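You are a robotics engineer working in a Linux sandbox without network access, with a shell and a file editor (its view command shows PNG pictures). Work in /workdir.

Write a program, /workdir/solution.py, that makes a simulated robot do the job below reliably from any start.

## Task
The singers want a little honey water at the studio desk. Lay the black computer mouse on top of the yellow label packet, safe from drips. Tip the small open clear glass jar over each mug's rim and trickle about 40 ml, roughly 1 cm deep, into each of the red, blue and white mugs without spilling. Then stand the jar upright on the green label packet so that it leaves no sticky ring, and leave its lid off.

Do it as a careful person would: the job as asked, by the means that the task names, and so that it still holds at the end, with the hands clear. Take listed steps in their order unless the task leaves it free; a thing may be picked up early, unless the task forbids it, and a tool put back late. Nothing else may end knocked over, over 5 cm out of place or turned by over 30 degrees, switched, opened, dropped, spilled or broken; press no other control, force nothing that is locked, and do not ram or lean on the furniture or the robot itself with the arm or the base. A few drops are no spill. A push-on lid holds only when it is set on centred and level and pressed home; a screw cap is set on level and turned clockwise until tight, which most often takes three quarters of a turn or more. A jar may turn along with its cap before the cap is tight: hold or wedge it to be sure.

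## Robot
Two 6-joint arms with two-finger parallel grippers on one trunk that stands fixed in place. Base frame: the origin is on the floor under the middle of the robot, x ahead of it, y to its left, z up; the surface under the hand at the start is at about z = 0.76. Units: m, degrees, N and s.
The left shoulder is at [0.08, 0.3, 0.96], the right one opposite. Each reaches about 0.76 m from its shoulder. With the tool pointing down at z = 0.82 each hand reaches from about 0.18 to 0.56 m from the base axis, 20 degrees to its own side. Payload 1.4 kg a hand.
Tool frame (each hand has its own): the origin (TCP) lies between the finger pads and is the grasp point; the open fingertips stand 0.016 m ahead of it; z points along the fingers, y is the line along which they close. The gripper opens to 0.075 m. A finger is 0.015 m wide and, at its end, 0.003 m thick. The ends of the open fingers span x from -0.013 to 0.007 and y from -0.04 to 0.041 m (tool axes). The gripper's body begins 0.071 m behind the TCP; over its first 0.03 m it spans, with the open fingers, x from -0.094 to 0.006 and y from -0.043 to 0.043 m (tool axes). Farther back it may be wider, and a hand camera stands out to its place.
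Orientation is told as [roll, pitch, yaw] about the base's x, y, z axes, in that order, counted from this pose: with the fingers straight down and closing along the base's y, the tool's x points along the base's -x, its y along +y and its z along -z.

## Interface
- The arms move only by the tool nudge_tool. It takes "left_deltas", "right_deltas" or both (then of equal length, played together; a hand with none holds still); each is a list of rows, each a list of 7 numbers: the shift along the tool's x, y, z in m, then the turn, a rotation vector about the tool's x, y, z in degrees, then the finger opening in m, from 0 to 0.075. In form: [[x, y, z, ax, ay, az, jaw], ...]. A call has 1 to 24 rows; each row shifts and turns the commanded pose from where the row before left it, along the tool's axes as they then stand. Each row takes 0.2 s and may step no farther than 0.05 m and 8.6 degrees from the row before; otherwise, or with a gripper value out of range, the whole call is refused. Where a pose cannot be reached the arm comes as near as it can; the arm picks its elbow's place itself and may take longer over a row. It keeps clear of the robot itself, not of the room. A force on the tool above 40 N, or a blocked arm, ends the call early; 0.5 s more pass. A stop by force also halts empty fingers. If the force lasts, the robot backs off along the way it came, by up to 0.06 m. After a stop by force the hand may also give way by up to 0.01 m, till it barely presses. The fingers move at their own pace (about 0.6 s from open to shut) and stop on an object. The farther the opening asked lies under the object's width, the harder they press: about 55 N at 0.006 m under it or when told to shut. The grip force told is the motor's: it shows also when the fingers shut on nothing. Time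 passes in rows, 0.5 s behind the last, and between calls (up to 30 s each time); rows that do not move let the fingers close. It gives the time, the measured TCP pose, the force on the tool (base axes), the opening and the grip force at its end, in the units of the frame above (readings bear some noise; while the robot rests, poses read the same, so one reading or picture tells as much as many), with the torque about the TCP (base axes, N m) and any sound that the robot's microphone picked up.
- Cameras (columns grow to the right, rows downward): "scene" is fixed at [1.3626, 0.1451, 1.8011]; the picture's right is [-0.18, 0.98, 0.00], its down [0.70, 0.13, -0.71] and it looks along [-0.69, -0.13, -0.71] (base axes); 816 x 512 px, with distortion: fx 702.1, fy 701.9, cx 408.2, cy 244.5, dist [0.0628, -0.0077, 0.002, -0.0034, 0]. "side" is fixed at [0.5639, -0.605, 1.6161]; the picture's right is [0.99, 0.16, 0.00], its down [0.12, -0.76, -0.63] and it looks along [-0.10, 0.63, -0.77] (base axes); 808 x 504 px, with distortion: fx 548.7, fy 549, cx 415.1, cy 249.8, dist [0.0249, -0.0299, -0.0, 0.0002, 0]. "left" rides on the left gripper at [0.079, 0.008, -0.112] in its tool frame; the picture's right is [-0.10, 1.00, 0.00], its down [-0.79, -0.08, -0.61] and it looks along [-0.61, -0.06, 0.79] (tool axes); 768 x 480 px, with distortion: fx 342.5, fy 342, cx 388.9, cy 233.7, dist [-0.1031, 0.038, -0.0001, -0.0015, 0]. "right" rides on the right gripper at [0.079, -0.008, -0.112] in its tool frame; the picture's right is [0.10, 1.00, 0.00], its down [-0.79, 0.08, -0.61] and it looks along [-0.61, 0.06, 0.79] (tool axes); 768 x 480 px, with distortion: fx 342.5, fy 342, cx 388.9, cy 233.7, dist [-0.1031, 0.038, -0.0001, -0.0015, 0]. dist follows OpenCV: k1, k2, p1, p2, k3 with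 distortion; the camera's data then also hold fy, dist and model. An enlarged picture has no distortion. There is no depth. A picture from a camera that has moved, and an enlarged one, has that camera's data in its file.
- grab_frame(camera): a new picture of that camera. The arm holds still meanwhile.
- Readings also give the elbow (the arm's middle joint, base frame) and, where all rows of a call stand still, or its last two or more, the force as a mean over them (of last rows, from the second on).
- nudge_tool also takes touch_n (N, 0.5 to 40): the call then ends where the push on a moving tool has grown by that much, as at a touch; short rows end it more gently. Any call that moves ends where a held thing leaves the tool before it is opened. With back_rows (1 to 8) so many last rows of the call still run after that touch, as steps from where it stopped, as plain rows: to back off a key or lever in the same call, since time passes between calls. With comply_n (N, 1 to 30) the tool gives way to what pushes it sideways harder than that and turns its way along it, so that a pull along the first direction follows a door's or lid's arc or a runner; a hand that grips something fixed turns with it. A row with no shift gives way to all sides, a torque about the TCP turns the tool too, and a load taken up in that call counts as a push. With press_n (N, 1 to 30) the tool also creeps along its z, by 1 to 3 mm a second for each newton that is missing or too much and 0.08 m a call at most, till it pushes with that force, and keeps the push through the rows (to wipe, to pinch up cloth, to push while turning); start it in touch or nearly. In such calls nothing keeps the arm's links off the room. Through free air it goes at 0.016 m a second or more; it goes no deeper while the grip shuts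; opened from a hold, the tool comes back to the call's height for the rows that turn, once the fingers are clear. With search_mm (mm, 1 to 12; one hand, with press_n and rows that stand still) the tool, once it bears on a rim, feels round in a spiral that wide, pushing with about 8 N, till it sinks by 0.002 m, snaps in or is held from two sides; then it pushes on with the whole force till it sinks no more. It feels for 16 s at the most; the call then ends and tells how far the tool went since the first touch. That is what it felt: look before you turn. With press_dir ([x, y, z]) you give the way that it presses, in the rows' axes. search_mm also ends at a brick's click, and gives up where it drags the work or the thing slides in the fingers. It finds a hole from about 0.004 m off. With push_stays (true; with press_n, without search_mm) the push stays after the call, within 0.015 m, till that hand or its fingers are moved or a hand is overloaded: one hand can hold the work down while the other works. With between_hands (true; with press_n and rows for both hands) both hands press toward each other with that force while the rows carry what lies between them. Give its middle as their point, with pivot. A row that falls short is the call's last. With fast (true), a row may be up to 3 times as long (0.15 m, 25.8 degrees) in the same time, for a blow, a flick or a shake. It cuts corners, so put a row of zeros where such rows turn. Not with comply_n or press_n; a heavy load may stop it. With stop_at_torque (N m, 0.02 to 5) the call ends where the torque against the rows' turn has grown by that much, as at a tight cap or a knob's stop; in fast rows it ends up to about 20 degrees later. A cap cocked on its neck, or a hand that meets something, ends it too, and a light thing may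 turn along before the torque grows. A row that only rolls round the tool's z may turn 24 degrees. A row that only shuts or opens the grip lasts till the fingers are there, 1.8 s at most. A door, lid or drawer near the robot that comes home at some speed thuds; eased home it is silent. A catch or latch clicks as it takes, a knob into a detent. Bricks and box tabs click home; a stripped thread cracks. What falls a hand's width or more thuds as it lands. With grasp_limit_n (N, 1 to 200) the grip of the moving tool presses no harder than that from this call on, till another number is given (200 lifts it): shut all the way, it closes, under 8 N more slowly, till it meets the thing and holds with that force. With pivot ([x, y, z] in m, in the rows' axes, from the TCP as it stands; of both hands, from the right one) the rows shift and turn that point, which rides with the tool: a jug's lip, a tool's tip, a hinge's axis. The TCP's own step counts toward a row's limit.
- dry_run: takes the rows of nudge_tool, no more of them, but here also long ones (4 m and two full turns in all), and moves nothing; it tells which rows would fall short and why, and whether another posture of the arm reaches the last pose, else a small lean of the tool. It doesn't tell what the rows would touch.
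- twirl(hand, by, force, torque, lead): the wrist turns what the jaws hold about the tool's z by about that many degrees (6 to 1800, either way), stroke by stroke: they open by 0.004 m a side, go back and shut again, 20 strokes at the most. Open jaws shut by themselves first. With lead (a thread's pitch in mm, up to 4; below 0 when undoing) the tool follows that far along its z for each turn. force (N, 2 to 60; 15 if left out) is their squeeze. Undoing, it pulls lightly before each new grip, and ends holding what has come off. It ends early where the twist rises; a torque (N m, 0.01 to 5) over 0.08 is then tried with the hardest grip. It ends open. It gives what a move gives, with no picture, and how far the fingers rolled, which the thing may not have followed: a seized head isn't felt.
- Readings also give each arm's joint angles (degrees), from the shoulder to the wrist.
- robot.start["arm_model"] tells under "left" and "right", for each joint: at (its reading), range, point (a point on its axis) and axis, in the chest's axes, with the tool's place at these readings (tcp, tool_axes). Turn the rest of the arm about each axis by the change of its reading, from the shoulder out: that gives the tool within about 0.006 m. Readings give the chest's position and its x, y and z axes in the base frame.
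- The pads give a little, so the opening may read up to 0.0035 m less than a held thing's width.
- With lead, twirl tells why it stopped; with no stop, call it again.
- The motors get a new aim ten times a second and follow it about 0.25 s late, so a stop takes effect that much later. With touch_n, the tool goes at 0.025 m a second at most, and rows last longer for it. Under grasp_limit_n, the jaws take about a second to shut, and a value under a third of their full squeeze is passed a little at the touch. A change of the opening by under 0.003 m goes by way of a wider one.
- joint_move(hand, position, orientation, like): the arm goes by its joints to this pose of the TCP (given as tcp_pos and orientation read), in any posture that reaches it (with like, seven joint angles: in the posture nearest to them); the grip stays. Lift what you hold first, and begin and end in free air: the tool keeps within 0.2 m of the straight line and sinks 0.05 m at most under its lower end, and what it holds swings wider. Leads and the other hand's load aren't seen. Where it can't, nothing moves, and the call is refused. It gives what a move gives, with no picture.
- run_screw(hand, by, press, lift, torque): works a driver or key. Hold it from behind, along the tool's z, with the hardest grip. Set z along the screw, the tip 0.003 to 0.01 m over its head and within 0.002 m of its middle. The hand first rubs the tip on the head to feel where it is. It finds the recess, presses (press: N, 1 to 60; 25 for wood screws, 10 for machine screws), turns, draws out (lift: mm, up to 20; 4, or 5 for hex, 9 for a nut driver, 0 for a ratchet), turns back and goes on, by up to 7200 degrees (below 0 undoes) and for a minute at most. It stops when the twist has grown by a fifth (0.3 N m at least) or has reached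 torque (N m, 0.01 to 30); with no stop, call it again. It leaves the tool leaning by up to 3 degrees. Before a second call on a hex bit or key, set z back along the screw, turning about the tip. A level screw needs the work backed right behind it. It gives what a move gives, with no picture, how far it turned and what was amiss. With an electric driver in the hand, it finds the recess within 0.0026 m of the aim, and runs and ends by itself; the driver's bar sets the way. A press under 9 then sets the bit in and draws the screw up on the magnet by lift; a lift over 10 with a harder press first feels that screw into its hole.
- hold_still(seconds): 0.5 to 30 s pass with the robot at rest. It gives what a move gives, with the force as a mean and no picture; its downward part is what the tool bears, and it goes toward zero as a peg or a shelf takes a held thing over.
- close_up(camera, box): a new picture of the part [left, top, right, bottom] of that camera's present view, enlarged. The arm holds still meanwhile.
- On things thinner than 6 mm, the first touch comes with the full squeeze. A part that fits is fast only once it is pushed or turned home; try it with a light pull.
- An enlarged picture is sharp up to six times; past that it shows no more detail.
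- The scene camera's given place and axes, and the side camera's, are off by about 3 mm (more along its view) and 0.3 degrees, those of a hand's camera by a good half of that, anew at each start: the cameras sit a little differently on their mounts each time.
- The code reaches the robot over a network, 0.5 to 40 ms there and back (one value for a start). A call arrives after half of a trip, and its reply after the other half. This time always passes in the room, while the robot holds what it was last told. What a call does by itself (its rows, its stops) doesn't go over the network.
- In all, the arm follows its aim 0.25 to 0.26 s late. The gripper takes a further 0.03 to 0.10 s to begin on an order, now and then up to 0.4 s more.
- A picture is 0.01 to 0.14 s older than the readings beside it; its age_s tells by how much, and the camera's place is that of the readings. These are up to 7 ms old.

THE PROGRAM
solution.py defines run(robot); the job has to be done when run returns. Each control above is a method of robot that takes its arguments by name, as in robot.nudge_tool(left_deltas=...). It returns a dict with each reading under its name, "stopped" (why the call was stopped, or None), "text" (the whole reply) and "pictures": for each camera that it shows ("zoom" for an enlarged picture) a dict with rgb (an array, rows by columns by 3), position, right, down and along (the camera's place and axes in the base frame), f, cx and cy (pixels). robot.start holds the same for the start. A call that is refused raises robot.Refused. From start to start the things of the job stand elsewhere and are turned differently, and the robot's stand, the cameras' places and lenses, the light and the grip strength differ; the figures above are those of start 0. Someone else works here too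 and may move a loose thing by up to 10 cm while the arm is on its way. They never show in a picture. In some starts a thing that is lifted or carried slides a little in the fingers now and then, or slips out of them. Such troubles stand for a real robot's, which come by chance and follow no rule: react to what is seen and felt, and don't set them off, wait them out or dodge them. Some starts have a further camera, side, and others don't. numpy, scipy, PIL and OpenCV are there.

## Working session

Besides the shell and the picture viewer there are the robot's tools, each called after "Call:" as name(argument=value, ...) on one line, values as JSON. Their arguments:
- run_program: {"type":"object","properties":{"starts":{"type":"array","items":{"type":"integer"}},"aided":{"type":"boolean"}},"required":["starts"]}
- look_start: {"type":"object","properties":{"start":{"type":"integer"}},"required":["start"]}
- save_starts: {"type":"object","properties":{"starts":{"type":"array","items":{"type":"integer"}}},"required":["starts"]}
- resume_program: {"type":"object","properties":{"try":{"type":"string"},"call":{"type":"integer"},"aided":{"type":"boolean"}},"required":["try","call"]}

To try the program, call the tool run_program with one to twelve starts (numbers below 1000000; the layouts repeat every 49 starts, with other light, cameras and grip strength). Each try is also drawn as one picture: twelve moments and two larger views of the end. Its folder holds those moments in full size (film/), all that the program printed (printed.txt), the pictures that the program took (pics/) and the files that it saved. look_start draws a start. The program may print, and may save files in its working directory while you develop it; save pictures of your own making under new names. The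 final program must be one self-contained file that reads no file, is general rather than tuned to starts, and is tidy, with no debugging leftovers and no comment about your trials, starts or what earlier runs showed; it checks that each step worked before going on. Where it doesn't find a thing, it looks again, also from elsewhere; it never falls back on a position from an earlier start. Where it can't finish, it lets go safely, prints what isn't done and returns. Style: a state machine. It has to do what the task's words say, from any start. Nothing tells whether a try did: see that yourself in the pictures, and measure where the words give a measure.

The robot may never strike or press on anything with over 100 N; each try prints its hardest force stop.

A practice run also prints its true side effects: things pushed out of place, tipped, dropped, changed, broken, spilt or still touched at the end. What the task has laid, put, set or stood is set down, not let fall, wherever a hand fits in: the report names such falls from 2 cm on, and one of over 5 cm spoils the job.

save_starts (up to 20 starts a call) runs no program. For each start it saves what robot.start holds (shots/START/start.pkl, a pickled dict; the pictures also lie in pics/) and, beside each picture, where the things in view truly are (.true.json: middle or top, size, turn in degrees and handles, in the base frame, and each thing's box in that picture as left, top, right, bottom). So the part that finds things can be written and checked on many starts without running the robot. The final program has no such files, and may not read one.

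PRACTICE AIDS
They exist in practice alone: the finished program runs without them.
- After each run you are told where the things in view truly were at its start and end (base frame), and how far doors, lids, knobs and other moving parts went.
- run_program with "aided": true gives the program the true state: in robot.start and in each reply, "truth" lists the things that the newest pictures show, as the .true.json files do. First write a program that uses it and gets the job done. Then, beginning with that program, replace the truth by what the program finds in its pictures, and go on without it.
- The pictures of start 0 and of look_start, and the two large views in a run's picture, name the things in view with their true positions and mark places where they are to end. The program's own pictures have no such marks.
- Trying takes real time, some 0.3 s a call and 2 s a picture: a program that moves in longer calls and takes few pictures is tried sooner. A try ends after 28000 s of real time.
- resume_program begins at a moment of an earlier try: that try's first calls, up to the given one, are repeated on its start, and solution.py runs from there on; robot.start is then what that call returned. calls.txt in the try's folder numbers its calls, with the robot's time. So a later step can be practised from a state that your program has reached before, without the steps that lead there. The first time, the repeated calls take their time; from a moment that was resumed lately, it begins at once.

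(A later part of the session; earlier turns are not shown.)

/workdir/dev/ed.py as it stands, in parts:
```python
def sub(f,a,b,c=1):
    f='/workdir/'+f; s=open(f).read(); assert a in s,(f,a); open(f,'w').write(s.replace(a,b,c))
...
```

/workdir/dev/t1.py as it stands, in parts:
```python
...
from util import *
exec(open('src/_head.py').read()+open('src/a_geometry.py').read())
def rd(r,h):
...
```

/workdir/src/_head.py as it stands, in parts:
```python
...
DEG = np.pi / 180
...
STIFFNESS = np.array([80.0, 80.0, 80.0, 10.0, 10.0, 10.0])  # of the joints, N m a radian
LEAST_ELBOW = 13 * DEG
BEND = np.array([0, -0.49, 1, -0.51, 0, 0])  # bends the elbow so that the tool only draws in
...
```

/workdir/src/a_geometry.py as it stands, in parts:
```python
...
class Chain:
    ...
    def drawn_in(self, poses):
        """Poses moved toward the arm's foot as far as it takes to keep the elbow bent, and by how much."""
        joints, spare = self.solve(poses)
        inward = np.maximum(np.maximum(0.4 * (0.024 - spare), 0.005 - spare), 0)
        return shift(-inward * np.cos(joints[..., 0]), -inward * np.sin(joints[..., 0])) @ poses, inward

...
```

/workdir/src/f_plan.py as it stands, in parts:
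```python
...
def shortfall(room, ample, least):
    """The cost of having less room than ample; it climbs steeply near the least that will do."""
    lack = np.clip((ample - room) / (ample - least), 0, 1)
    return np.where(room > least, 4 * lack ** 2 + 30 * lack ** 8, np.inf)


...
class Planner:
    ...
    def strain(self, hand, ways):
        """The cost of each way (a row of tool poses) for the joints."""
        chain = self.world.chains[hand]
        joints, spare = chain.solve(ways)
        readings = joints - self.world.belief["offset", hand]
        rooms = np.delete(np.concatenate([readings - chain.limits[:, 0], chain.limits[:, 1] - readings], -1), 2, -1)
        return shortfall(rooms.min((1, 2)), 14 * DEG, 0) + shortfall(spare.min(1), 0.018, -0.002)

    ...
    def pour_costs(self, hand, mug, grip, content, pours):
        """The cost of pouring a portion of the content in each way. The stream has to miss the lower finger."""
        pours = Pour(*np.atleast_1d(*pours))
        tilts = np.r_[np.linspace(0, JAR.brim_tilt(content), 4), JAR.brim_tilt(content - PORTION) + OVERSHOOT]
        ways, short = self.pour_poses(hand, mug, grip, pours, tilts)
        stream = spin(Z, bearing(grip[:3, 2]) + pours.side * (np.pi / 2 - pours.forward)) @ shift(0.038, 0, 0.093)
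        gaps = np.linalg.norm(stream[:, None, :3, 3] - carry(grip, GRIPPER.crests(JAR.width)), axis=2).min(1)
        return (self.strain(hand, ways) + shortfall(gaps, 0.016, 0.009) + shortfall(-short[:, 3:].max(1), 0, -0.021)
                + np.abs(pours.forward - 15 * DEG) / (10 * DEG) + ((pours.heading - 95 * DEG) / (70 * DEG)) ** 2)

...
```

```bash
cd /workdir/dev; python3 - <<'E'
from ed import *
sub('src/_head.py','LEAST_ELBOW = 13 * DEG','LEAST_ELBOW = 20 * DEG  # a straighter arm sways')
sub('src/a_geometry.py','0.4 * (0.024 - spare), 0.005 - spare','0.4 * (0.026 - spare), 0.009 - spare')
sub('src/f_plan.py','shortfall(spare.min(1), 0.018, -0.002)','shortfall(spare.min(1), 0.02, 0.001)')
sub('src/f_plan.py','0, -0.021)','0, -0.025)')
E
cd ..; cat dev/lib.py | head -20; dev/mk.sh dev/j1.py; (timeout 550 python3 dev/t7.py "range(0,18)" > out/t7_a.txt 2>&1 &  timeout 550 python3 dev/t7.py "range(18,36)" > out/t7_b.txt 2>&1; wait); cat out/t7_a.txt out/t7_b.txt | sed 's/ dip.*|/ |/'
```

```text
import sys,os,time
os.environ['OPENBLAS_NUM_THREADS']='1'
sys.path.insert(0,'/workdir/dev')
from util import *; from montage import montage
for _f in sorted(glob.glob('/workdir/src/*.py')): exec(compile(open(_f).read(),_f,'exec'))
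np.set_printoptions(precision=2,suppress=True,linewidth=190)
def tpose(tr,n):
    t=tr[n.split()[0]]; return shift(*t['xy'],t['foot_top_z'][0])@spin(Z,t['yaw']*DEG)
def overlay(w,v,sup=None):
    im=gam(v.rgb)
    for s in w.sightings(v,list(w.anchors)+[h for h in HANDS if h==v.camera]):
        dots(im,s.pixels,(0,255,0) if not sup or sup.get(s.name,1)>(SHAPES[s.name].least_support if s.name in SHAPES else .5) else (0,0,255),1.2)
        if sup and s.name in sup: cv2.putText(im,'%.2f'%sup[s.name],tuple(int(x) for x in s.pixels.mean(0)),0,.6,(255,0,255),2)
    return im
def world_at(L,i):
    st=dict(L[0][2]); st['pictures']={c:dec(p) for c,p in st['pictures'].items()}; w=World(st)
    import copy
    d=copy.deepcopy(L[i][2]['w']); b=d.pop('belief'); w.__dict__.update(d); w.belief.__dict__.update(b); return w
0 M 2.5 l | J 2.0 r n3P z44 take 0.0 set 2.0 (0.0 +1 15 98 0)(0.0 +1 15 98 0)(0.0 +1 15 98 0) 4s
1 M 8.8 l | J 2.4 r n3P z50 take 0.1 set 0.0 (0.7 +1 12 86 4)(0.0 +1 15 98 0)(0.0 +1 15 98 0) 2s
2 M 2.5 l | J 4.3 r n3P z44 take 0.0 set 0.0 (4.3 -1 9 98 12)(0.0 +1 15 98 0)(0.0 +1 15 98 0) 4s
3 M 2.7 l | J 0.0 r n3P z44 take 0.0 set 0.0 (0.0 +1 15 98 0)(0.0 +1 15 98 0)(0.0 +1 15 98 0) 4s
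4 M 2.5 l | J 1.6 r n3P z44 take 0.0 set 0.0 (1.6 +1 9 86 5)(0.0 +1 15 98 0)(0.0 +1 15 98 0) 4s
5 M 2.7 l | J 1.0 l n3P z44 take 0.0 set 0.0 (0.8 +1 12 86 4)(0.1 +1 15 86 1)(0.0 +1 15 98 0) 3s
6 M 2.5 l | J 0.9 l n3P z44 take 0.0 set 0.0 (0.9 -1 12 86 5)(0.0 +1 15 92 0)(0.0 +1 15 92 0) 4s
7 M 2.5 l | J 3.3 r n3P z44 take 0.0 set 0.0 (3.3 +1 12 92 11)(0.0 +1 15 98 0)(0.0 +1 15 98 0) 4s
8 M 5.6 l | J 0.6 r n3P z44 take 0.0 set 0.0 (0.6 -1 15 86 5)(0.0 +1 15 98 0)(0.0 +1 15 98 0) 3s
9 M 2.5 l | J 0.1 r n3P z44 take 0.0 set 0.0 (0.0 +1 15 98 0)(0.0 +1 15 98 0)(0.0 +1 15 92 0) 4s
10 M 2.5 l | J 4.2 r n3P z44 take 0.0 set 0.0 (4.1 +1 9 98 12)(0.0 +1 15 98 0)(0.0 +1 15 92 0) 4s
11 M 2.5 l | J 0.2 r n3P z44 take 0.0 set 0.0 (0.0 +1 15 98 0)(0.0 +1 15 98 0)(0.0 +1 15 98 0) 4s
12 M 2.5 l | J 0.1 l n3P z44 take 0.0 set 0.0 (0.0 +1 15 98 0)(0.0 +1 15 98 0)(0.0 +1 15 98 0) 4s
13 M 2.5 l | J 0.3 l n3P z44 take 0.0 set 0.0 (0.0 +1 15 98 0)(0.0 +1 15 98 0)(0.0 +1 15 98 0) 4s
14 M 2.7 l | J 5.4 r n3P z50 take 0.1 set 0.0 (3.7 -1 9 92 11)(0.0 +1 15 98 0)(0.0 +1 15 98 0) 3s
15 M 9.6 l | J 20.0 r n3P z55 take 0.4 set 0.0 (13.6 +1 9 98 21)(0.0 +1 15 92 0)(0.0 +1 15 98 0) 2s
16 M 2.5 l | J 0.0 r n3P z44 take 0.0 set 0.0 (0.0 +1 15 86 1)(0.0 +1 15 98 0)(0.0 +1 15 98 0) 4s
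17 M 2.5 l | J 24.7 l n1O z50 take 0.1 set 0.0 (9.0 -1 9 104 19) 3s
18 M 2.6 l | J 3.1 r n3P z44 take 0.0 set 0.0 (3.1 +1 12 92 10)(0.0 +1 15 98 0)(0.0 +1 15 98 0) 4s
19 M 7.0 l | J 12.0 r n3P z55 take 0.4 set 0.0 (5.5 +1 9 98 15)(0.0 +1 15 98 0)(0.0 +1 15 98 0) 2s
20 M 3.0 l | J 0.0 r n3P z44 take 0.0 set 0.0 (0.0 +1 15 92 0)(0.0 +1 15 92 0)(0.0 +1 15 98 0) 3s
21 M 3.8 l | J 4.2 r n3P z50 take 0.1 set 0.0 (1.0 +1 12 86 6)(1.6 +1 12 86 6)(0.0 +1 15 98 0) 2s
22 M 2.5 l | J 5.2 l n3P z50 take 0.1 set 0.0 (0.0 +1 15 98 0)(3.5 -1 12 98 10)(0.1 +1 15 86 1) 4s
23 M 2.5 l | J 0.3 r n3P z44 take 0.0 set 0.0 (0.3 +1 15 86 4)(0.0 +1 15 98 0)(0.0 +1 15 98 0) 4s
24 M 2.5 l | J 0.0 r n3P z44 take 0.0 set 0.0 (0.0 +1 15 98 0)(0.0 +1 15 98 0)(0.0 +1 15 98 0) 4s
25 M 2.5 l | J 0.0 r n3P z44 take 0.0 set 0.0 (0.0 +1 15 98 0)(0.0 +1 15 92 0)(0.0 +1 15 98 0) 4s
26 M 2.5 l | J 2.0 l n3P z44 take 0.0 set 0.0 (0.0 +1 15 98 0)(1.9 +1 9 86 5)(0.0 +1 15 92 0) 4s
27 M 2.5 l | J 0.0 r n3P z44 take 0.0 set 0.0 (0.0 +1 15 98 0)(0.0 +1 15 98 0)(0.0 +1 15 98 0) 4s
28 M 3.7 l | J 5.1 r n3P z50 take 0.3 set 0.0 (3.3 -1 12 92 11)(0.0 +1 15 86 0)(0.0 +1 15 98 0) 4s
29 M 2.5 l | J 0.0 r n3P z44 take 0.0 set 0.0 (0.0 +1 15 92 0)(0.0 +1 15 98 0)(0.0 +1 15 98 0) 4s
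30 M 5.9 l | J 0.0 r n3P z44 take 0.0 set 0.0 (0.0 +1 15 98 0)(0.0 +1 15 98 0)(0.0 +1 15 98 0) 3s
31 M 2.6 l | J 0.1 r n3P z44 take 0.0 set 0.0 (0.0 +1 15 98 0)(0.0 +1 15 92 0)(0.0 +1 15 98 0) 3s
32 M 2.5 l | J 0.0 r n3P z44 take 0.0 set 0.0 (0.0 +1 15 98 0)(0.0 +1 15 98 0)(0.0 +1 15 98 0) 4s
33 M 2.5 l | J 1.0 r n3P z44 take 0.0 set 1.0 (0.0 +1 15 98 0)(0.0 +1 15 92 0)(0.0 +1 15 98 0) 4s
34 M 3.5 l | J 1.4 r n3P z44 take 0.0 set 0.0 (1.4 -1 9 86 5)(0.0 +1 15 92 0)(0.0 +1 15 98 0) 2s
35 M 5.3 l | J 5.2 l n3P z50 take 0.1 set 0.5 (0.0 +1 15 98 0)(3.1 +1 12 92 10)(0.0 +1 15 98 0) 3s
```

Call:
run_program(starts=[5005,9018,3040,8015,15,17,6,14,19,22,2,10], aided=true)

```text
start 5005: the program ran to its end; ended at 219 s after 164 calls; force stops 0; side effects: none; picture: runs/022_start5005/film.png
truly, at the start (base frame, m): computer mouse middle [0.409, 0.212, 0.777], turned 89.0 degrees; label packet middle [0.449, 0.091, 0.77], turned 138.0 degrees; honey jar middle [0.374, -0.057, 0.808], turned -99.0 degrees; mug middle [0.661, 0.071, 0.807], turned -178.0 degrees; mug middle [0.654, -0.152, 0.807], turned 1.0 degrees; mug middle [0.486, -0.189, 0.807], turned -85.0 degrees; label packet middle [0.58, -0.053, 0.77], turned -4.0 degrees; enter key middle [0.476, 0.444, 0.779], slid to -0.0 (shut 0.0, open 0.002); lid middle [0.6, -0.35, 0.767], turned -90.0 degrees; desk writing board middle [0.558, -0.153, 0.679], slid to 0.0 (shut 0.0, open 0.32); space key middle [0.443, 0.591, 0.779], slid to -0.0 (shut 0.0, open 0.002); computer keyboard middle [0.485, 0.58, 0.772], turned -90.0 degrees; keyboard g five key middle [0.704, 0.262, 0.8], turned to -0.0 degrees (shut 0.0, open 2.0); keyboard d five key middle [0.704, 0.337, 0.8], turned to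 -0.0 degrees (shut 0.0, open 2.0); keyboard a five key middle [0.704, 0.237, 0.8], turned to -0.0 degrees (shut 0.0, open 2.0); keyboard f five key middle [0.713, 0.289, 0.8], turned to -0.0 degrees (shut 0.0, open 2.0)
truly, at the end (base frame, m): computer mouse middle [0.449, 0.093, 0.797], turned 47.0 degrees; label packet middle [0.449, 0.091, 0.77], turned 138.0 degrees; honey jar middle [0.583, -0.053, 0.828], turned -158.0 degrees; mug middle [0.661, 0.071, 0.807], turned -178.0 degrees; mug middle [0.654, -0.152, 0.807], turned 1.0 degrees; mug middle [0.486, -0.189, 0.807], turned -85.0 degrees; label packet middle [0.58, -0.053, 0.77], turned -4.0 degrees; space key middle [0.443, 0.591, 0.779], slid to -0.0 (shut 0.0, open 0.002); computer keyboard middle [0.485, 0.58, 0.772], turned -90.0 degrees; enter key middle [0.476, 0.444, 0.779], slid to -0.0 (shut 0.0, open 0.002)
truly, parts that move: enter key slides from 0 (shut) to 2 (open) mm: -0 at the start, -0 to -0 on the way, -0 at the end; desk writing board slides from 0 (shut) to 320 (open) mm: 0 at the start, 0 to 0 on the way, 0 at the end; space key slides from 0 (shut) to 2 (open) mm: -0 at the start, -0 to -0 on the way, -0 at the end; keyboard g five key turns from 0 (shut) to 2 (open) degrees: -0 at the start, -0 to -0 on the way, -0 at the end; keyboard d five key turns from 0 (shut) to 2 (open) degrees: -0 at the start, -0 to -0 on the way, -0 at the end; keyboard a five key turns from 0 (shut) to 2 (open) degrees: -0 at the start, -0 to -0 on the way, -0 at the end; keyboard f five key turns from 0 (shut) to 2 (open) degrees: -0 at the start, -0 to -0 on the way, -0 at the end; keyboard e five key turns from 0 (shut) to 2 (open) degrees: -0 at the start, -0 to -0 on the way, -0 at the end

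start 9018: the program ran to its end; ended at 242 s after 190 calls; force stops 0; side effects: none; picture: runs/022_start9018/film.png
truly, at the start (base frame, m): computer mouse middle [0.422, 0.248, 0.777], turned 59.0 degrees; label packet middle [0.462, 0.112, 0.77], turned -3.0 degrees; honey jar middle [0.4, -0.038, 0.808], turned 166.0 degrees; mug middle [0.686, 0.084, 0.807], turned -50.0 degrees; mug middle [0.621, -0.175, 0.807], turned 161.0 degrees; mug middle [0.466, -0.267, 0.807], turned -4.0 degrees; label packet middle [0.536, -0.065, 0.77], turned 172.0 degrees; lid middle [0.6, -0.3, 0.767], turned -90.0 degrees; enter key middle [0.476, 0.494, 0.779], slid to -0.0 (shut 0.0, open 0.002); keyboard a five key middle [0.704, 0.287, 0.8], turned to -0.0 degrees (shut 0.0, open 2.0); keyboard g five key middle [0.704, 0.312, 0.8], turned to -0.0 degrees (shut 0.0, open 2.0); keyboard b five key middle [0.713, 0.26, 0.8], turned to -0.0 degrees (shut 0.0, open 2.0); keyboard f five key middle [0.713, 0.339, 0.8], turned to -0.0 degrees (shut 0.0, open 2.0); keyboard d five key middle [0.704, 0.387, 0.8], turned to -0.0 degrees (shut 0.0, open 2.0); keyboard e five key middle [0.713, 0.36, 0.8], turned to -0.0 degrees (shut 0.0, open 2.0); keyboard c six key middle [0.718, 0.237, 0.8], turned to -0.0 degrees (shut 0.0, open 2.0)
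truly, at the end (base frame, m): computer mouse middle [0.464, 0.116, 0.797], turned 87.0 degrees; label packet middle [0.464, 0.116, 0.77], turned -3.0 degrees; honey jar middle [0.539, -0.065, 0.828], turned 92.0 degrees; mug middle [0.686, 0.084, 0.807], turned -50.0 degrees; mug middle [0.621, -0.175, 0.807], turned 161.0 degrees; mug middle [0.466, -0.267, 0.807], turned -3.0 degrees; label packet middle [0.536, -0.065, 0.77], turned 172.0 degrees; space key middle [0.443, 0.641, 0.779], slid to -0.0 (shut 0.0, open 0.002); enter key middle [0.476, 0.494, 0.779], slid to -0.0 (shut 0.0, open 0.002); computer keyboard middle [0.485, 0.63, 0.772], turned -90.0 degrees
truly, parts that move: enter key slides from 0 (shut) to 2 (open) mm: -0 at the start, -0 to -0 on the way, -0 at the end; keyboard a five key turns from 0 (shut) to 2 (open) degrees: -0 at the start, -0 to -0 on the way, -0 at the end; keyboard g five key turns from 0 (shut) to 2 (open) degrees: -0 at the start, -0 to -0 on the way, -0 at the end; keyboard b five key turns from 0 (shut) to 2 (open) degrees: -0 at the start, -0 to -0 on the way, -0 at the end; keyboard f five key turns from 0 (shut) to 2 (open) degrees: -0 at the start, -0 to -0 on the way, -0 at the end; keyboard d five key turns from 0 (shut) to 2 (open) degrees: -0 at the start, -0 to -0 on the way, -0 at the end; keyboard e five key turns from 0 (shut) to 2 (open) degrees: -0 at the start, -0 to -0 on the way, -0 at the end; keyboard c six key turns from 0 (shut) to 2 (open) degrees: -0 at the start, -0 to -0 on the way, -0 at the end

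start 3040: the program ran to its end; ended at 213 s after 168 calls; force stops 0; side effects: none; picture: runs/022_start3040/film.png
truly, at the start (base frame, m): computer mouse middle [0.422, 0.248, 0.777], turned 59.0 degrees; label packet middle [0.462, 0.112, 0.77], turned -3.0 degrees; honey jar middle [0.4, -0.038, 0.808], turned 166.0 degrees; mug middle [0.686, 0.084, 0.807], turned -50.0 degrees; mug middle [0.621, -0.175, 0.807], turned 161.0 degrees; mug middle [0.466, -0.267, 0.807], turned -4.0 degrees; label packet middle [0.536, -0.065, 0.77], turned 172.0 degrees; lid middle [0.6, -0.3, 0.767], turned -90.0 degrees; enter key middle [0.476, 0.494, 0.779], slid to -0.0 (shut 0.0, open 0.002); keyboard a five key middle [0.704, 0.287, 0.8], turned to -0.0 degrees (shut 0.0, open 2.0); keyboard g five key middle [0.704, 0.312, 0.8], turned to -0.0 degrees (shut 0.0, open 2.0); keyboard b five key middle [0.713, 0.26, 0.8], turned to -0.0 degrees (shut 0.0, open 2.0); keyboard f five key middle [0.713, 0.339, 0.8], turned to -0.0 degrees (shut 0.0, open 2.0); keyboard d five key middle [0.704, 0.387, 0.8], turned to -0.0 degrees (shut 0.0, open 2.0); keyboard e five key middle [0.713, 0.36, 0.8], turned to -0.0 degrees (shut 0.0, open 2.0); keyboard c six key middle [0.718, 0.237, 0.8], turned to -0.0 degrees (shut 0.0, open 2.0)
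truly, at the end (base frame, m): computer mouse middle [0.463, 0.113, 0.797], turned 87.0 degrees; label packet middle [0.462, 0.115, 0.77], turned -4.0 degrees; honey jar middle [0.538, -0.065, 0.828], turned 93.0 degrees; mug middle [0.686, 0.084, 0.807], turned -50.0 degrees; mug middle [0.621, -0.175, 0.807], turned 161.0 degrees; mug middle [0.466, -0.267, 0.807], turned -3.0 degrees; label packet middle [0.536, -0.065, 0.77], turned 172.0 degrees; space key middle [0.443, 0.641, 0.779], slid to -0.0 (shut 0.0, open 0.002); enter key middle [0.476, 0.494, 0.779], slid to -0.0 (shut 0.0, open 0.002); computer keyboard middle [0.485, 0.63, 0.772], turned -90.0 degrees
truly, parts that move: enter key slides from 0 (shut) to 2 (open) mm: -0 at the start, -0 to -0 on the way, -0 at the end; keyboard a five key turns from 0 (shut) to 2 (open) degrees: -0 at the start, -0 to -0 on the way, -0 at the end; keyboard g five key turns from 0 (shut) to 2 (open) degrees: -0 at the start, -0 to -0 on the way, -0 at the end; keyboard b five key turns from 0 (shut) to 2 (open) degrees: -0 at the start, -0 to -0 on the way, -0 at the end; keyboard f five key turns from 0 (shut) to 2 (open) degrees: -0 at the start, -0 to -0 on the way, -0 at the end; keyboard d five key turns from 0 (shut) to 2 (open) degrees: -0 at the start, -0 to -0 on the way, -0 at the end; keyboard e five key turns from 0 (shut) to 2 (open) degrees: -0 at the start, -0 to -0 on the way, -0 at the end; keyboard c six key turns from 0 (shut) to 2 (open) degrees: -0 at the start, -0 to -0 on the way, -0 at the end

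start 8015: the program ran to its end; ended at 206 s after 149 calls; force stops 0; side effects: none; picture: runs/022_start8015/film.png
truly, at the start (base frame, m): computer mouse middle [0.568, 0.226, 0.777], turned -177.0 degrees; label packet middle [0.402, 0.093, 0.77], turned 111.0 degrees; honey jar middle [0.549, 0.086, 0.808], turned 75.0 degrees; mug middle [0.703, 0.086, 0.807], turned 3.0 degrees; mug middle [0.716, -0.072, 0.807], turned -80.0 degrees; mug middle [0.414, -0.103, 0.807], turned 162.0 degrees; label packet middle [0.55, -0.042, 0.77], turned -103.0 degrees; enter key middle [0.526, 0.494, 0.779], slid to -0.0 (shut 0.0, open 0.002); lid middle [0.65, -0.3, 0.767], turned -90.0 degrees; keyboard g five key middle [0.754, 0.312, 0.8], turned to -0.0 degrees (shut 0.0, open 2.0); keyboard a five key middle [0.754, 0.287, 0.8], turned to -0.0 degrees (shut 0.0, open 2.0); space key middle [0.493, 0.641, 0.779], slid to -0.0 (shut 0.0, open 0.002); keyboard d five key middle [0.754, 0.387, 0.8], turned to -0.0 degrees (shut 0.0, open 2.0); keyboard f five key middle [0.763, 0.339, 0.8], turned to -0.0 degrees (shut 0.0, open 2.0); keyboard b five key middle [0.763, 0.26, 0.8], turned to -0.0 degrees (shut 0.0, open 2.0); computer keyboard middle [0.535, 0.63, 0.772], turned -90.0 degrees
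truly, at the end (base frame, m): computer mouse middle [0.404, 0.093, 0.797], turned -164.0 degrees; label packet middle [0.402, 0.093, 0.77], turned 111.0 degrees; honey jar middle [0.552, -0.04, 0.828], turned 32.0 degrees; mug middle [0.703, 0.086, 0.807], turned 3.0 degrees; mug middle [0.716, -0.072, 0.807], turned -80.0 degrees; mug middle [0.414, -0.103, 0.807], turned 162.0 degrees; label packet middle [0.55, -0.042, 0.77], turned -103.0 degrees; space key middle [0.493, 0.641, 0.779], slid to -0.0 (shut 0.0, open 0.002); enter key middle [0.526, 0.494, 0.779], slid to -0.0 (shut 0.0, open 0.002); computer keyboard middle [0.535, 0.63, 0.772], turned -90.0 degrees
truly, parts that move: enter key slides from 0 (shut) to 2 (open) mm: -0 at the start, -0 to -0 on the way, -0 at the end; keyboard g five key turns from 0 (shut) to 2 (open) degrees: -0 at the start, -0 to -0 on the way, -0 at the end; keyboard a five key turns from 0 (shut) to 2 (open) degrees: -0 at the start, -0 to -0 on the way, -0 at the end; space key slides from 0 (shut) to 2 (open) mm: -0 at the start, -0 to -0 on the way, -0 at the end; keyboard d five key turns from 0 (shut) to 2 (open) degrees: -0 at the start, -0 to -0 on the way, -0 at the end; keyboard f five key turns from 0 (shut) to 2 (open) degrees: -0 at the start, -0 to -0 on the way, -0 at the end; keyboard b five key turns from 0 (shut) to 2 (open) degrees: -0 at the start, -0 to -0 on the way, -0 at the end; keyboard e five key turns from 0 (shut) to 2 (open) degrees: -0 at the start, -0 to -0 on the way, -0 at the end

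start 15: the program ran to its end; ended at 236 s after 179 calls; force stops 0; side effects: none; picture: runs/022_start15/film.png
truly, at the start (base frame, m): computer mouse middle [0.617, 0.277, 0.777], turned 8.0 degrees; label packet middle [0.433, 0.05, 0.77], turned 99.0 degrees; honey jar middle [0.575, 0.003, 0.808], turned 140.0 degrees; mug middle [0.773, -0.047, 0.807], turned -67.0 degrees; mug middle [0.774, -0.271, 0.807], turned -4.0 degrees; mug middle [0.574, -0.389, 0.807], turned -70.0 degrees; label packet middle [0.597, -0.214, 0.77], turned -78.0 degrees; enter key middle [0.576, 0.394, 0.779], slid to -0.0 (shut 0.0, open 0.002); space key middle [0.543, 0.541, 0.779], slid to -0.0 (shut 0.0, open 0.002); computer keyboard middle [0.585, 0.53, 0.772], turned -90.0 degrees; lid middle [0.7, -0.4, 0.767], turned -90.0 degrees; desk writing board middle [0.658, -0.203, 0.679], slid to 0.0 (shut 0.0, open 0.32); keyboard d five key middle [0.804, 0.287, 0.8], turned to -0.0 degrees (shut 0.0, open 2.0); keyboard a four key middle [0.804, 0.362, 0.8], turned to -0.0 degrees (shut 0.0, open 2.0); keyboard c five key middle [0.813, 0.314, 0.8], turned to -0.0 degrees (shut 0.0, open 2.0); keyboard g five key middle [0.804, 0.212, 0.8], turned to -0.0 degrees (shut 0.0, open 2.0)
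truly, at the end (base frame, m): computer mouse middle [0.434, 0.049, 0.797], turned 9.0 degrees; label packet middle [0.433, 0.05, 0.77], turned 99.0 degrees; honey jar middle [0.597, -0.211, 0.828], turned 65.0 degrees; mug middle [0.773, -0.047, 0.807], turned -67.0 degrees; mug middle [0.774, -0.271, 0.807], turned -4.0 degrees; mug middle [0.574, -0.389, 0.807], turned -70.0 degrees; label packet middle [0.597, -0.214, 0.77], turned -78.0 degrees; space key middle [0.543, 0.541, 0.779], slid to -0.0 (shut 0.0, open 0.002); computer keyboard middle [0.585, 0.53, 0.772], turned -90.0 degrees; enter key middle [0.576, 0.394, 0.779], slid to -0.0 (shut 0.0, open 0.002)
truly, parts that move: enter key slides from 0 (shut) to 2 (open) mm: -0 at the start, -0 to -0 on the way, -0 at the end; space key slides from 0 (shut) to 2 (open) mm: -0 at the start, -0 to -0 on the way, -0 at the end; desk writing board slides from 0 (shut) to 320 (open) mm: 0 at the start, 0 to 0 on the way, 0 at the end; keyboard d five key turns from 0 (shut) to 2 (open) degrees: -0 at the start, -0 to -0 on the way, -0 at the end; keyboard a four key turns from 0 (shut) to 2 (open) degrees: -0 at the start, -0 to -0 on the way, -0 at the end; keyboard c five key turns from 0 (shut) to 2 (open) degrees: -0 at the start, -0 to -0 on the way, -0 at the end; keyboard g five key turns from 0 (shut) to 2 (open) degrees: -0 at the start, -0 to -0 on the way, -0 at the end; keyboard e five key turns from 0 (shut) to 2 (open) degrees: -0 at the start, -0 to -0 on the way, -0 at the end

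start 17: the program ran to its end; ended at 262 s after 196 calls; force stops 0; side effects: none; picture: runs/022_start17/film.png
truly, at the start (base frame, m): computer mouse middle [0.525, 0.222, 0.777], turned 86.0 degrees; label packet middle [0.521, 0.127, 0.77], turned -178.0 degrees; honey jar middle [0.454, 0.004, 0.808], turned -130.0 degrees; mug middle [0.768, 0.048, 0.807], turned -97.0 degrees; mug middle [0.7, -0.12, 0.807], turned -5.0 degrees; mug middle [0.575, -0.275, 0.807], turned 171.0 degrees; label packet middle [0.64, -0.01, 0.77], turned 0.0 degrees; enter key middle [0.576, 0.494, 0.779], slid to -0.0 (shut 0.0, open 0.002); lid middle [0.7, -0.3, 0.767], turned -90.0 degrees; desk writing board middle [0.658, -0.103, 0.679], slid to 0.0 (shut 0.0, open 0.32); space key middle [0.543, 0.641, 0.779], slid to -0.0 (shut 0.0, open 0.002); computer keyboard middle [0.585, 0.63, 0.772], turned -90.0 degrees; keyboard a five key middle [0.804, 0.287, 0.8], turned to -0.0 degrees (shut 0.0, open 2.0); keyboard g five key middle [0.804, 0.312, 0.8], turned to -0.0 degrees (shut 0.0, open 2.0); keyboard d five key middle [0.804, 0.387, 0.8], turned to -0.0 degrees (shut 0.0, open 2.0); keyboard b five key middle [0.813, 0.26, 0.8], turned to -0.0 degrees (shut 0.0, open 2.0)
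truly, at the end (base frame, m): computer mouse middle [0.522, 0.127, 0.797], turned 91.0 degrees; label packet middle [0.521, 0.127, 0.77], turned -178.0 degrees; honey jar middle [0.644, -0.01, 0.828], turned -174.0 degrees; mug middle [0.768, 0.048, 0.807], turned -97.0 degrees; mug middle [0.7, -0.12, 0.807], turned -5.0 degrees; mug middle [0.575, -0.275, 0.807], turned 171.0 degrees; label packet middle [0.64, -0.01, 0.77], turned 0.0 degrees; space key middle [0.543, 0.641, 0.779], slid to -0.0 (shut 0.0, open 0.002); enter key middle [0.576, 0.494, 0.779], slid to -0.0 (shut 0.0, open 0.002); computer keyboard middle [0.585, 0.63, 0.772], turned -90.0 degrees
truly, parts that move: enter key slides from 0 (shut) to 2 (open) mm: -0 at the start, -0 to -0 on the way, -0 at the end; desk writing board slides from 0 (shut) to 320 (open) mm: 0 at the start, 0 to 0 on the way, 0 at the end; space key slides from 0 (shut) to 2 (open) mm: -0 at the start, -0 to -0 on the way, -0 at the end; keyboard a five key turns from 0 (shut) to 2 (open) degrees: -0 at the start, -0 to -0 on the way, -0 at the end; keyboard g five key turns from 0 (shut) to 2 (open) degrees: -0 at the start, -0 to -0 on the way, -0 at the end; keyboard d five key turns from 0 (shut) to 2 (open) degrees: -0 at the start, -0 to -0 on the way, -0 at the end; keyboard b five key turns from 0 (shut) to 2 (open) degrees: -0 at the start, -0 to -0 on the way, -0 at the end; keyboard c six key turns from 0 (shut) to 2 (open) degrees: -0 at the start, -0 to -0 on the way, -0 at the end

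start 6: the program ran to its end; ended at 204 s after 150 calls; force stops 0; side effects: none; picture: runs/022_start6/film.png
truly, at the start (base frame, m): computer mouse middle [0.534, 0.209, 0.777], turned 113.0 degrees; label packet middle [0.384, 0.069, 0.77], turned -93.0 degrees; honey jar middle [0.447, -0.091, 0.808], turned 162.0 degrees; mug middle [0.713, 0.062, 0.807], turned 93.0 degrees; mug middle [0.601, -0.141, 0.807], turned -85.0 degrees; mug middle [0.409, -0.264, 0.807], turned 71.0 degrees; label packet middle [0.582, 0.041, 0.77], turned -99.0 degrees; enter key middle [0.526, 0.444, 0.779], slid to -0.0 (shut 0.0, open 0.002); lid middle [0.65, -0.35, 0.767], turned -90.0 degrees; space key middle [0.493, 0.591, 0.779], slid to -0.0 (shut 0.0, open 0.002); computer keyboard middle [0.535, 0.58, 0.772], turned -90.0 degrees; keyboard d five key middle [0.754, 0.337, 0.8], turned to -0.0 degrees (shut 0.0, open 2.0); keyboard g five key middle [0.754, 0.262, 0.8], turned to -0.0 degrees (shut 0.0, open 2.0); keyboard a five key middle [0.754, 0.237, 0.8], turned to -0.0 degrees (shut 0.0, open 2.0); keyboard e five key middle [0.763, 0.31, 0.8], turned to -0.0 degrees (shut 0.0, open 2.0); keyboard f five key middle [0.763, 0.289, 0.8], turned to -0.0 degrees (shut 0.0, open 2.0)
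truly, at the end (base frame, m): computer mouse middle [0.384, 0.069, 0.797], turned -2.0 degrees; label packet middle [0.384, 0.069, 0.77], turned -93.0 degrees; honey jar middle [0.583, 0.045, 0.828], turned 114.0 degrees; mug middle [0.713, 0.062, 0.807], turned 93.0 degrees; mug middle [0.601, -0.141, 0.807], turned -85.0 degrees; mug middle [0.409, -0.264, 0.807], turned 71.0 degrees; label packet middle [0.582, 0.041, 0.77], turned -99.0 degrees; space key middle [0.493, 0.591, 0.779], slid to -0.0 (shut 0.0, open 0.002); computer keyboard middle [0.535, 0.58, 0.772], turned -90.0 degrees; enter key middle [0.526, 0.444, 0.779], slid to -0.0 (shut 0.0, open 0.002)
truly, parts that move: enter key slides from 0 (shut) to 2 (open) mm: -0 at the start, -0 to -0 on the way, -0 at the end; space key slides from 0 (shut) to 2 (open) mm: -0 at the start, -0 to -0 on the way, -0 at the end; keyboard d five key turns from 0 (shut) to 2 (open) degrees: -0 at the start, -0 to -0 on the way, -0 at the end; keyboard g five key turns from 0 (shut) to 2 (open) degrees: -0 at the start, -0 to -0 on the way, -0 at the end; keyboard a five key turns from 0 (shut) to 2 (open) degrees: -0 at the start, -0 to -0 on the way, -0 at the end; keyboard e five key turns from 0 (shut) to 2 (open) degrees: -0 at the start, -0 to -0 on the way, -0 at the end; keyboard f five key turns from 0 (shut) to 2 (open) degrees: -0 at the start, -0 to -0 on the way, -0 at the end; keyboard b five key turns from 0 (shut) to 2 (open) degrees: -0 at the start, -0 to -0 on the way, -0 at the end

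start 14: the program ran to its end; ended at 313 s after 248 calls; force stops 0; side effects: none; picture: runs/022_start14/film.png
truly, at the start (base frame, m): computer mouse middle [0.506, 0.194, 0.777], turned -9.0 degrees; label packet middle [0.536, 0.074, 0.77], turned 169.0 degrees; honey jar middle [0.47, -0.033, 0.808], turned 44.0 degrees; mug middle [0.715, 0.057, 0.807], turned -33.0 degrees; mug middle [0.672, -0.244, 0.807], turned 5.0 degrees; mug middle [0.493, -0.303, 0.807], turned -121.0 degrees; label packet middle [0.59, -0.06, 0.77], turned 0.0 degrees; enter key middle [0.526, 0.444, 0.779], slid to -0.0 (shut 0.0, open 0.002); lid middle [0.65, -0.35, 0.767], turned -90.0 degrees; space key middle [0.493, 0.591, 0.779], slid to -0.0 (shut 0.0, open 0.002); computer keyboard middle [0.535, 0.58, 0.772], turned -90.0 degrees; keyboard g five key middle [0.754, 0.262, 0.8], turned to -0.0 degrees (shut 0.0, open 2.0); keyboard d five key middle [0.754, 0.337, 0.8], turned to -0.0 degrees (shut 0.0, open 2.0); keyboard a five key middle [0.754, 0.237, 0.8], turned to -0.0 degrees (shut 0.0, open 2.0); keyboard f five key middle [0.763, 0.289, 0.8], turned to -0.0 degrees (shut 0.0, open 2.0); keyboard e five key middle [0.763, 0.31, 0.8], turned to -0.0 degrees (shut 0.0, open 2.0)
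truly, at the end (base frame, m): computer mouse middle [0.54, 0.074, 0.797], turned 78.0 degrees; label packet middle [0.536, 0.074, 0.77], turned 169.0 degrees; honey jar middle [0.594, -0.059, 0.828], turned 46.0 degrees; mug middle [0.715, 0.057, 0.807], turned -33.0 degrees; mug middle [0.672, -0.244, 0.807], turned 5.0 degrees; mug middle [0.493, -0.303, 0.807], turned -121.0 degrees; label packet middle [0.59, -0.06, 0.77], turned 0.0 degrees; space key middle [0.493, 0.591, 0.779], slid to -0.0 (shut 0.0, open 0.002); computer keyboard middle [0.535, 0.58, 0.772], turned -90.0 degrees; enter key middle [0.526, 0.444, 0.779], slid to -0.0 (shut 0.0, open 0.002)
truly, parts that move: enter key slides from 0 (shut) to 2 (open) mm: -0 at the start, -0 to -0 on the way, -0 at the end; space key slides from 0 (shut) to 2 (open) mm: -0 at the start, -0 to -0 on the way, -0 at the end; keyboard g five key turns from 0 (shut) to 2 (open) degrees: -0 at the start, -0 to -0 on the way, -0 at the end; keyboard d five key turns from 0 (shut) to 2 (open) degrees: -0 at the start, -0 to -0 on the way, -0 at the end; keyboard a five key turns from 0 (shut) to 2 (open) degrees: -0 at the start, -0 to -0 on the way, -0 at the end; keyboard f five key turns from 0 (shut) to 2 (open) degrees: -0 at the start, -0 to -0 on the way, -0 at the end; keyboard e five key turns from 0 (shut) to 2 (open) degrees: -0 at the start, -0 to -0 on the way, -0 at the end; keyboard b five key turns from 0 (shut) to 2 (open) degrees: -0 at the start, -0 to -0 on the way, -0 at the end

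start 19: the program ran to its end; ended at 208 s after 161 calls; force stops 0; side effects: none; picture: runs/022_start19/film.png
truly, at the start (base frame, m): computer mouse middle [0.677, 0.204, 0.777], turned -142.0 degrees; label packet middle [0.434, 0.02, 0.77], turned -88.0 degrees; honey jar middle [0.567, 0.052, 0.808], turned 92.0 degrees; mug middle [0.686, 0.082, 0.807], turned 178.0 degrees; mug middle [0.688, -0.245, 0.807], turned 154.0 degrees; mug middle [0.49, -0.301, 0.807], turned -160.0 degrees; label packet middle [0.64, -0.06, 0.77], turned 0.0 degrees; enter key middle [0.576, 0.444, 0.779], slid to -0.0 (shut 0.0, open 0.002); lid middle [0.7, -0.35, 0.767], turned -90.0 degrees; space key middle [0.543, 0.591, 0.779], slid to -0.0 (shut 0.0, open 0.002); computer keyboard middle [0.585, 0.58, 0.772], turned -90.0 degrees; desk writing board middle [0.658, -0.153, 0.679], slid to 0.0 (shut 0.0, open 0.32); keyboard g five key middle [0.804, 0.262, 0.8], turned to -0.0 degrees (shut 0.0, open 2.0); keyboard d five key middle [0.804, 0.337, 0.8], turned to -0.0 degrees (shut 0.0, open 2.0); keyboard a five key middle [0.804, 0.237, 0.8], turned to -0.0 degrees (shut 0.0, open 2.0); keyboard f five key middle [0.813, 0.289, 0.8], turned to -0.0 degrees (shut 0.0, open 2.0)
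truly, at the end (base frame, m): computer mouse middle [0.433, 0.024, 0.797], turned 178.0 degrees; label packet middle [0.432, 0.021, 0.77], turned -86.0 degrees; honey jar middle [0.639, -0.058, 0.828], turned 90.0 degrees; mug middle [0.686, 0.082, 0.807], turned 178.0 degrees; mug middle [0.688, -0.245, 0.807], turned 154.0 degrees; mug middle [0.49, -0.301, 0.807], turned -160.0 degrees; label packet middle [0.64, -0.06, 0.77], turned 0.0 degrees; space key middle [0.543, 0.591, 0.779], slid to -0.0 (shut 0.0, open 0.002); enter key middle [0.576, 0.444, 0.779], slid to -0.0 (shut 0.0, open 0.002); computer keyboard middle [0.585, 0.58, 0.772], turned -90.0 degrees
truly, parts that move: enter key slides from 0 (shut) to 2 (open) mm: -0 at the start, -0 to -0 on the way, -0 at the end; space key slides from 0 (shut) to 2 (open) mm: -0 at the start, -0 to -0 on the way, -0 at the end; desk writing board slides from 0 (shut) to 320 (open) mm: 0 at the start, 0 to 0 on the way, 0 at the end; keyboard g five key turns from 0 (shut) to 2 (open) degrees: -0 at the start, -0 to -0 on the way, -0 at the end; keyboard d five key turns from 0 (shut) to 2 (open) degrees: -0 at the start, -0 to -0 on the way, -0 at the end; keyboard a five key turns from 0 (shut) to 2 (open) degrees: -0 at the start, -0 to -0 on the way, -0 at the end; keyboard f five key turns from 0 (shut) to 2 (open) degrees: -0 at the start, -0 to -0 on the way, -0 at the end; keyboard b five key turns from 0 (shut) to 2 (open) degrees: -0 at the start, -0 to -0 on the way, -0 at the end

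start 22: the program ran to its end; ended at 246 s after 201 calls; force stops 0; side effects: none; picture: runs/022_start22/film.png
truly, at the start (base frame, m): computer mouse middle [0.444, 0.339, 0.777], turned -128.0 degrees; label packet middle [0.4, 0.121, 0.77], turned 153.0 degrees; honey jar middle [0.548, 0.118, 0.808], turned 59.0 degrees; mug middle [0.687, 0.114, 0.807], turned 153.0 degrees; mug middle [0.647, -0.123, 0.807], turned 104.0 degrees; mug middle [0.44, -0.288, 0.807], turned -159.0 degrees; label packet middle [0.59, -0.01, 0.77], turned 0.0 degrees; enter key middle [0.526, 0.494, 0.779], slid to -0.0 (shut 0.0, open 0.002); lid middle [0.65, -0.3, 0.767], turned -90.0 degrees; keyboard g five key middle [0.754, 0.312, 0.8], turned to -0.0 degrees (shut 0.0, open 2.0); keyboard a five key middle [0.754, 0.287, 0.8], turned to -0.0 degrees (shut 0.0, open 2.0); space key middle [0.493, 0.641, 0.779], slid to -0.0 (shut 0.0, open 0.002); keyboard f five key middle [0.763, 0.339, 0.8], turned to -0.0 degrees (shut 0.0, open 2.0); keyboard d five key middle [0.754, 0.387, 0.8], turned to -0.0 degrees (shut 0.0, open 2.0); keyboard b five key middle [0.763, 0.26, 0.8], turned to -0.0 degrees (shut 0.0, open 2.0); computer keyboard middle [0.535, 0.63, 0.772], turned -90.0 degrees
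truly, at the end (base frame, m): computer mouse middle [0.403, 0.123, 0.797], turned -118.0 degrees; label packet middle [0.401, 0.124, 0.77], turned 153.0 degrees; honey jar middle [0.591, -0.008, 0.828], turned 87.0 degrees; mug middle [0.687, 0.114, 0.807], turned 153.0 degrees; mug middle [0.647, -0.123, 0.807], turned 104.0 degrees; mug middle [0.44, -0.288, 0.807], turned -159.0 degrees; label packet middle [0.59, -0.01, 0.77], turned 0.0 degrees; space key middle [0.493, 0.641, 0.779], slid to -0.0 (shut 0.0, open 0.002); enter key middle [0.526, 0.494, 0.779], slid to -0.0 (shut 0.0, open 0.002); computer keyboard middle [0.535, 0.63, 0.772], turned -90.0 degrees
truly, parts that move: enter key slides from 0 (shut) to 2 (open) mm: -0 at the start, -0 to -0 on the way, -0 at the end; keyboard g five key turns from 0 (shut) to 2 (open) degrees: -0 at the start, -0 to -0 on the way, -0 at the end; keyboard a five key turns from 0 (shut) to 2 (open) degrees: -0 at the start, -0 to -0 on the way, -0 at the end; space key slides from 0 (shut) to 2 (open) mm: -0 at the start, -0 to -0 on the way, -0 at the end; keyboard f five key turns from 0 (shut) to 2 (open) degrees: -0 at the start, -0 to -0 on the way, -0 at the end; keyboard d five key turns from 0 (shut) to 2 (open) degrees: -0 at the start, -0 to -0 on the way, -0 at the end; keyboard b five key turns from 0 (shut) to 2 (open) degrees: -0 at the start, -0 to -0 on the way, -0 at the end; keyboard e five key turns from 0 (shut) to 2 (open) degrees: -0 at the start, -0 to -0 on the way, -0 at the end

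start 2: the program ran to its end; ended at 211 s after 160 calls; force stops 0; side effects: none; picture: runs/022_start2/film.png
truly, at the start (base frame, m): computer mouse middle [0.422, 0.248, 0.777], turned 59.0 degrees; label packet middle [0.462, 0.112, 0.77], turned -3.0 degrees; honey jar middle [0.4, -0.038, 0.808], turned 166.0 degrees; mug middle [0.686, 0.084, 0.807], turned -50.0 degrees; mug middle [0.621, -0.175, 0.807], turned 161.0 degrees; mug middle [0.466, -0.267, 0.807], turned -4.0 degrees; label packet middle [0.536, -0.065, 0.77], turned 172.0 degrees; lid middle [0.6, -0.3, 0.767], turned -90.0 degrees; enter key middle [0.476, 0.494, 0.779], slid to -0.0 (shut 0.0, open 0.002); keyboard a five key middle [0.704, 0.287, 0.8], turned to -0.0 degrees (shut 0.0, open 2.0); keyboard g five key middle [0.704, 0.312, 0.8], turned to -0.0 degrees (shut 0.0, open 2.0); keyboard b five key middle [0.713, 0.26, 0.8], turned to -0.0 degrees (shut 0.0, open 2.0); keyboard f five key middle [0.713, 0.339, 0.8], turned to -0.0 degrees (shut 0.0, open 2.0); keyboard d five key middle [0.704, 0.387, 0.8], turned to -0.0 degrees (shut 0.0, open 2.0); keyboard e five key middle [0.713, 0.36, 0.8], turned to -0.0 degrees (shut 0.0, open 2.0); keyboard c six key middle [0.718, 0.237, 0.8], turned to -0.0 degrees (shut 0.0, open 2.0)
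truly, at the end (base frame, m): computer mouse middle [0.465, 0.114, 0.797], turned 88.0 degrees; label packet middle [0.462, 0.116, 0.77], turned -3.0 degrees; honey jar middle [0.538, -0.064, 0.828], turned 89.0 degrees; mug middle [0.686, 0.084, 0.807], turned -50.0 degrees; mug middle [0.621, -0.175, 0.807], turned 161.0 degrees; mug middle [0.466, -0.267, 0.807], turned -3.0 degrees; label packet middle [0.536, -0.065, 0.77], turned 172.0 degrees; space key middle [0.443, 0.641, 0.779], slid to -0.0 (shut 0.0, open 0.002); enter key middle [0.476, 0.494, 0.779], slid to -0.0 (shut 0.0, open 0.002); computer keyboard middle [0.485, 0.63, 0.772], turned -90.0 degrees
truly, parts that move: enter key slides from 0 (shut) to 2 (open) mm: -0 at the start, -0 to -0 on the way, -0 at the end; keyboard a five key turns from 0 (shut) to 2 (open) degrees: -0 at the start, -0 to -0 on the way, -0 at the end; keyboard g five key turns from 0 (shut) to 2 (open) degrees: -0 at the start, -0 to -0 on the way, -0 at the end; keyboard b five key turns from 0 (shut) to 2 (open) degrees: -0 at the start, -0 to -0 on the way, -0 at the end; keyboard f five key turns from 0 (shut) to 2 (open) degrees: -0 at the start, -0 to -0 on the way, -0 at the end; keyboard d five key turns from 0 (shut) to 2 (open) degrees: -0 at the start, -0 to -0 on the way, -0 at the end; keyboard e five key turns from 0 (shut) to 2 (open) degrees: -0 at the start, -0 to -0 on the way, -0 at the end; keyboard c six key turns from 0 (shut) to 2 (open) degrees: -0 at the start, -0 to -0 on the way, -0 at the end

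start 10: the program ran to its end; ended at 214 s after 170 calls; force stops 0; side effects: none; picture: runs/022_start10/film.png
truly, at the start (base frame, m): computer mouse middle [0.546, 0.238, 0.777], turned -128.0 degrees; label packet middle [0.469, 0.089, 0.77], turned 178.0 degrees; honey jar middle [0.412, -0.064, 0.808], turned 24.0 degrees; mug middle [0.714, 0.049, 0.807], turned 85.0 degrees; mug middle [0.638, -0.175, 0.807], turned 10.0 degrees; mug middle [0.398, -0.289, 0.807], turned -175.0 degrees; label packet middle [0.588, 0.046, 0.77], turned 95.0 degrees; enter key middle [0.526, 0.444, 0.779], slid to -0.0 (shut 0.0, open 0.002); lid middle [0.65, -0.35, 0.767], turned -90.0 degrees; space key middle [0.493, 0.591, 0.779], slid to -0.0 (shut 0.0, open 0.002); computer keyboard middle [0.535, 0.58, 0.772], turned -90.0 degrees; keyboard g five key middle [0.754, 0.262, 0.8], turned to -0.0 degrees (shut 0.0, open 2.0); keyboard d five key middle [0.754, 0.337, 0.8], turned to -0.0 degrees (shut 0.0, open 2.0); keyboard a five key middle [0.754, 0.237, 0.8], turned to -0.0 degrees (shut 0.0, open 2.0); keyboard f five key middle [0.763, 0.289, 0.8], turned to -0.0 degrees (shut 0.0, open 2.0); keyboard e five key middle [0.763, 0.31, 0.8], turned to -0.0 degrees (shut 0.0, open 2.0)
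truly, at the end (base frame, m): computer mouse middle [0.468, 0.088, 0.797], turned -93.0 degrees; label packet middle [0.469, 0.089, 0.77], turned 178.0 degrees; honey jar middle [0.589, 0.046, 0.828], turned 9.0 degrees; mug middle [0.714, 0.049, 0.807], turned 85.0 degrees; mug middle [0.638, -0.175, 0.807], turned 10.0 degrees; mug middle [0.398, -0.289, 0.807], turned -175.0 degrees; label packet middle [0.588, 0.046, 0.77], turned 95.0 degrees; space key middle [0.493, 0.591, 0.779], slid to -0.0 (shut 0.0, open 0.002); computer keyboard middle [0.535, 0.58, 0.772], turned -90.0 degrees; enter key middle [0.526, 0.444, 0.779], slid to -0.0 (shut 0.0, open 0.002)
truly, parts that move: enter key slides from 0 (shut) to 2 (open) mm: -0 at the start, -0 to -0 on the way, -0 at the end; space key slides from 0 (shut) to 2 (open) mm: -0 at the start, -0 to -0 on the way, -0 at the end; keyboard g five key turns from 0 (shut) to 2 (open) degrees: -0 at the start, -0 to -0 on the way, -0 at the end; keyboard d five key turns from 0 (shut) to 2 (open) degrees: -0 at the start, -0 to -0 on the way, -0 at the end; keyboard a five key turns from 0 (shut) to 2 (open) degrees: -0 at the start, -0 to -0 on the way, -0 at the end; keyboard f five key turns from 0 (shut) to 2 (open) degrees: -0 at the start, -0 to -0 on the way, -0 at the end; keyboard e five key turns from 0 (shut) to 2 (open) degrees: -0 at the start, -0 to -0 on the way, -0 at the end; keyboard b five key turns from 0 (shut) to 2 (open) degrees: -0 at the start, -0 to -0 on the way, -0 at the end
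```

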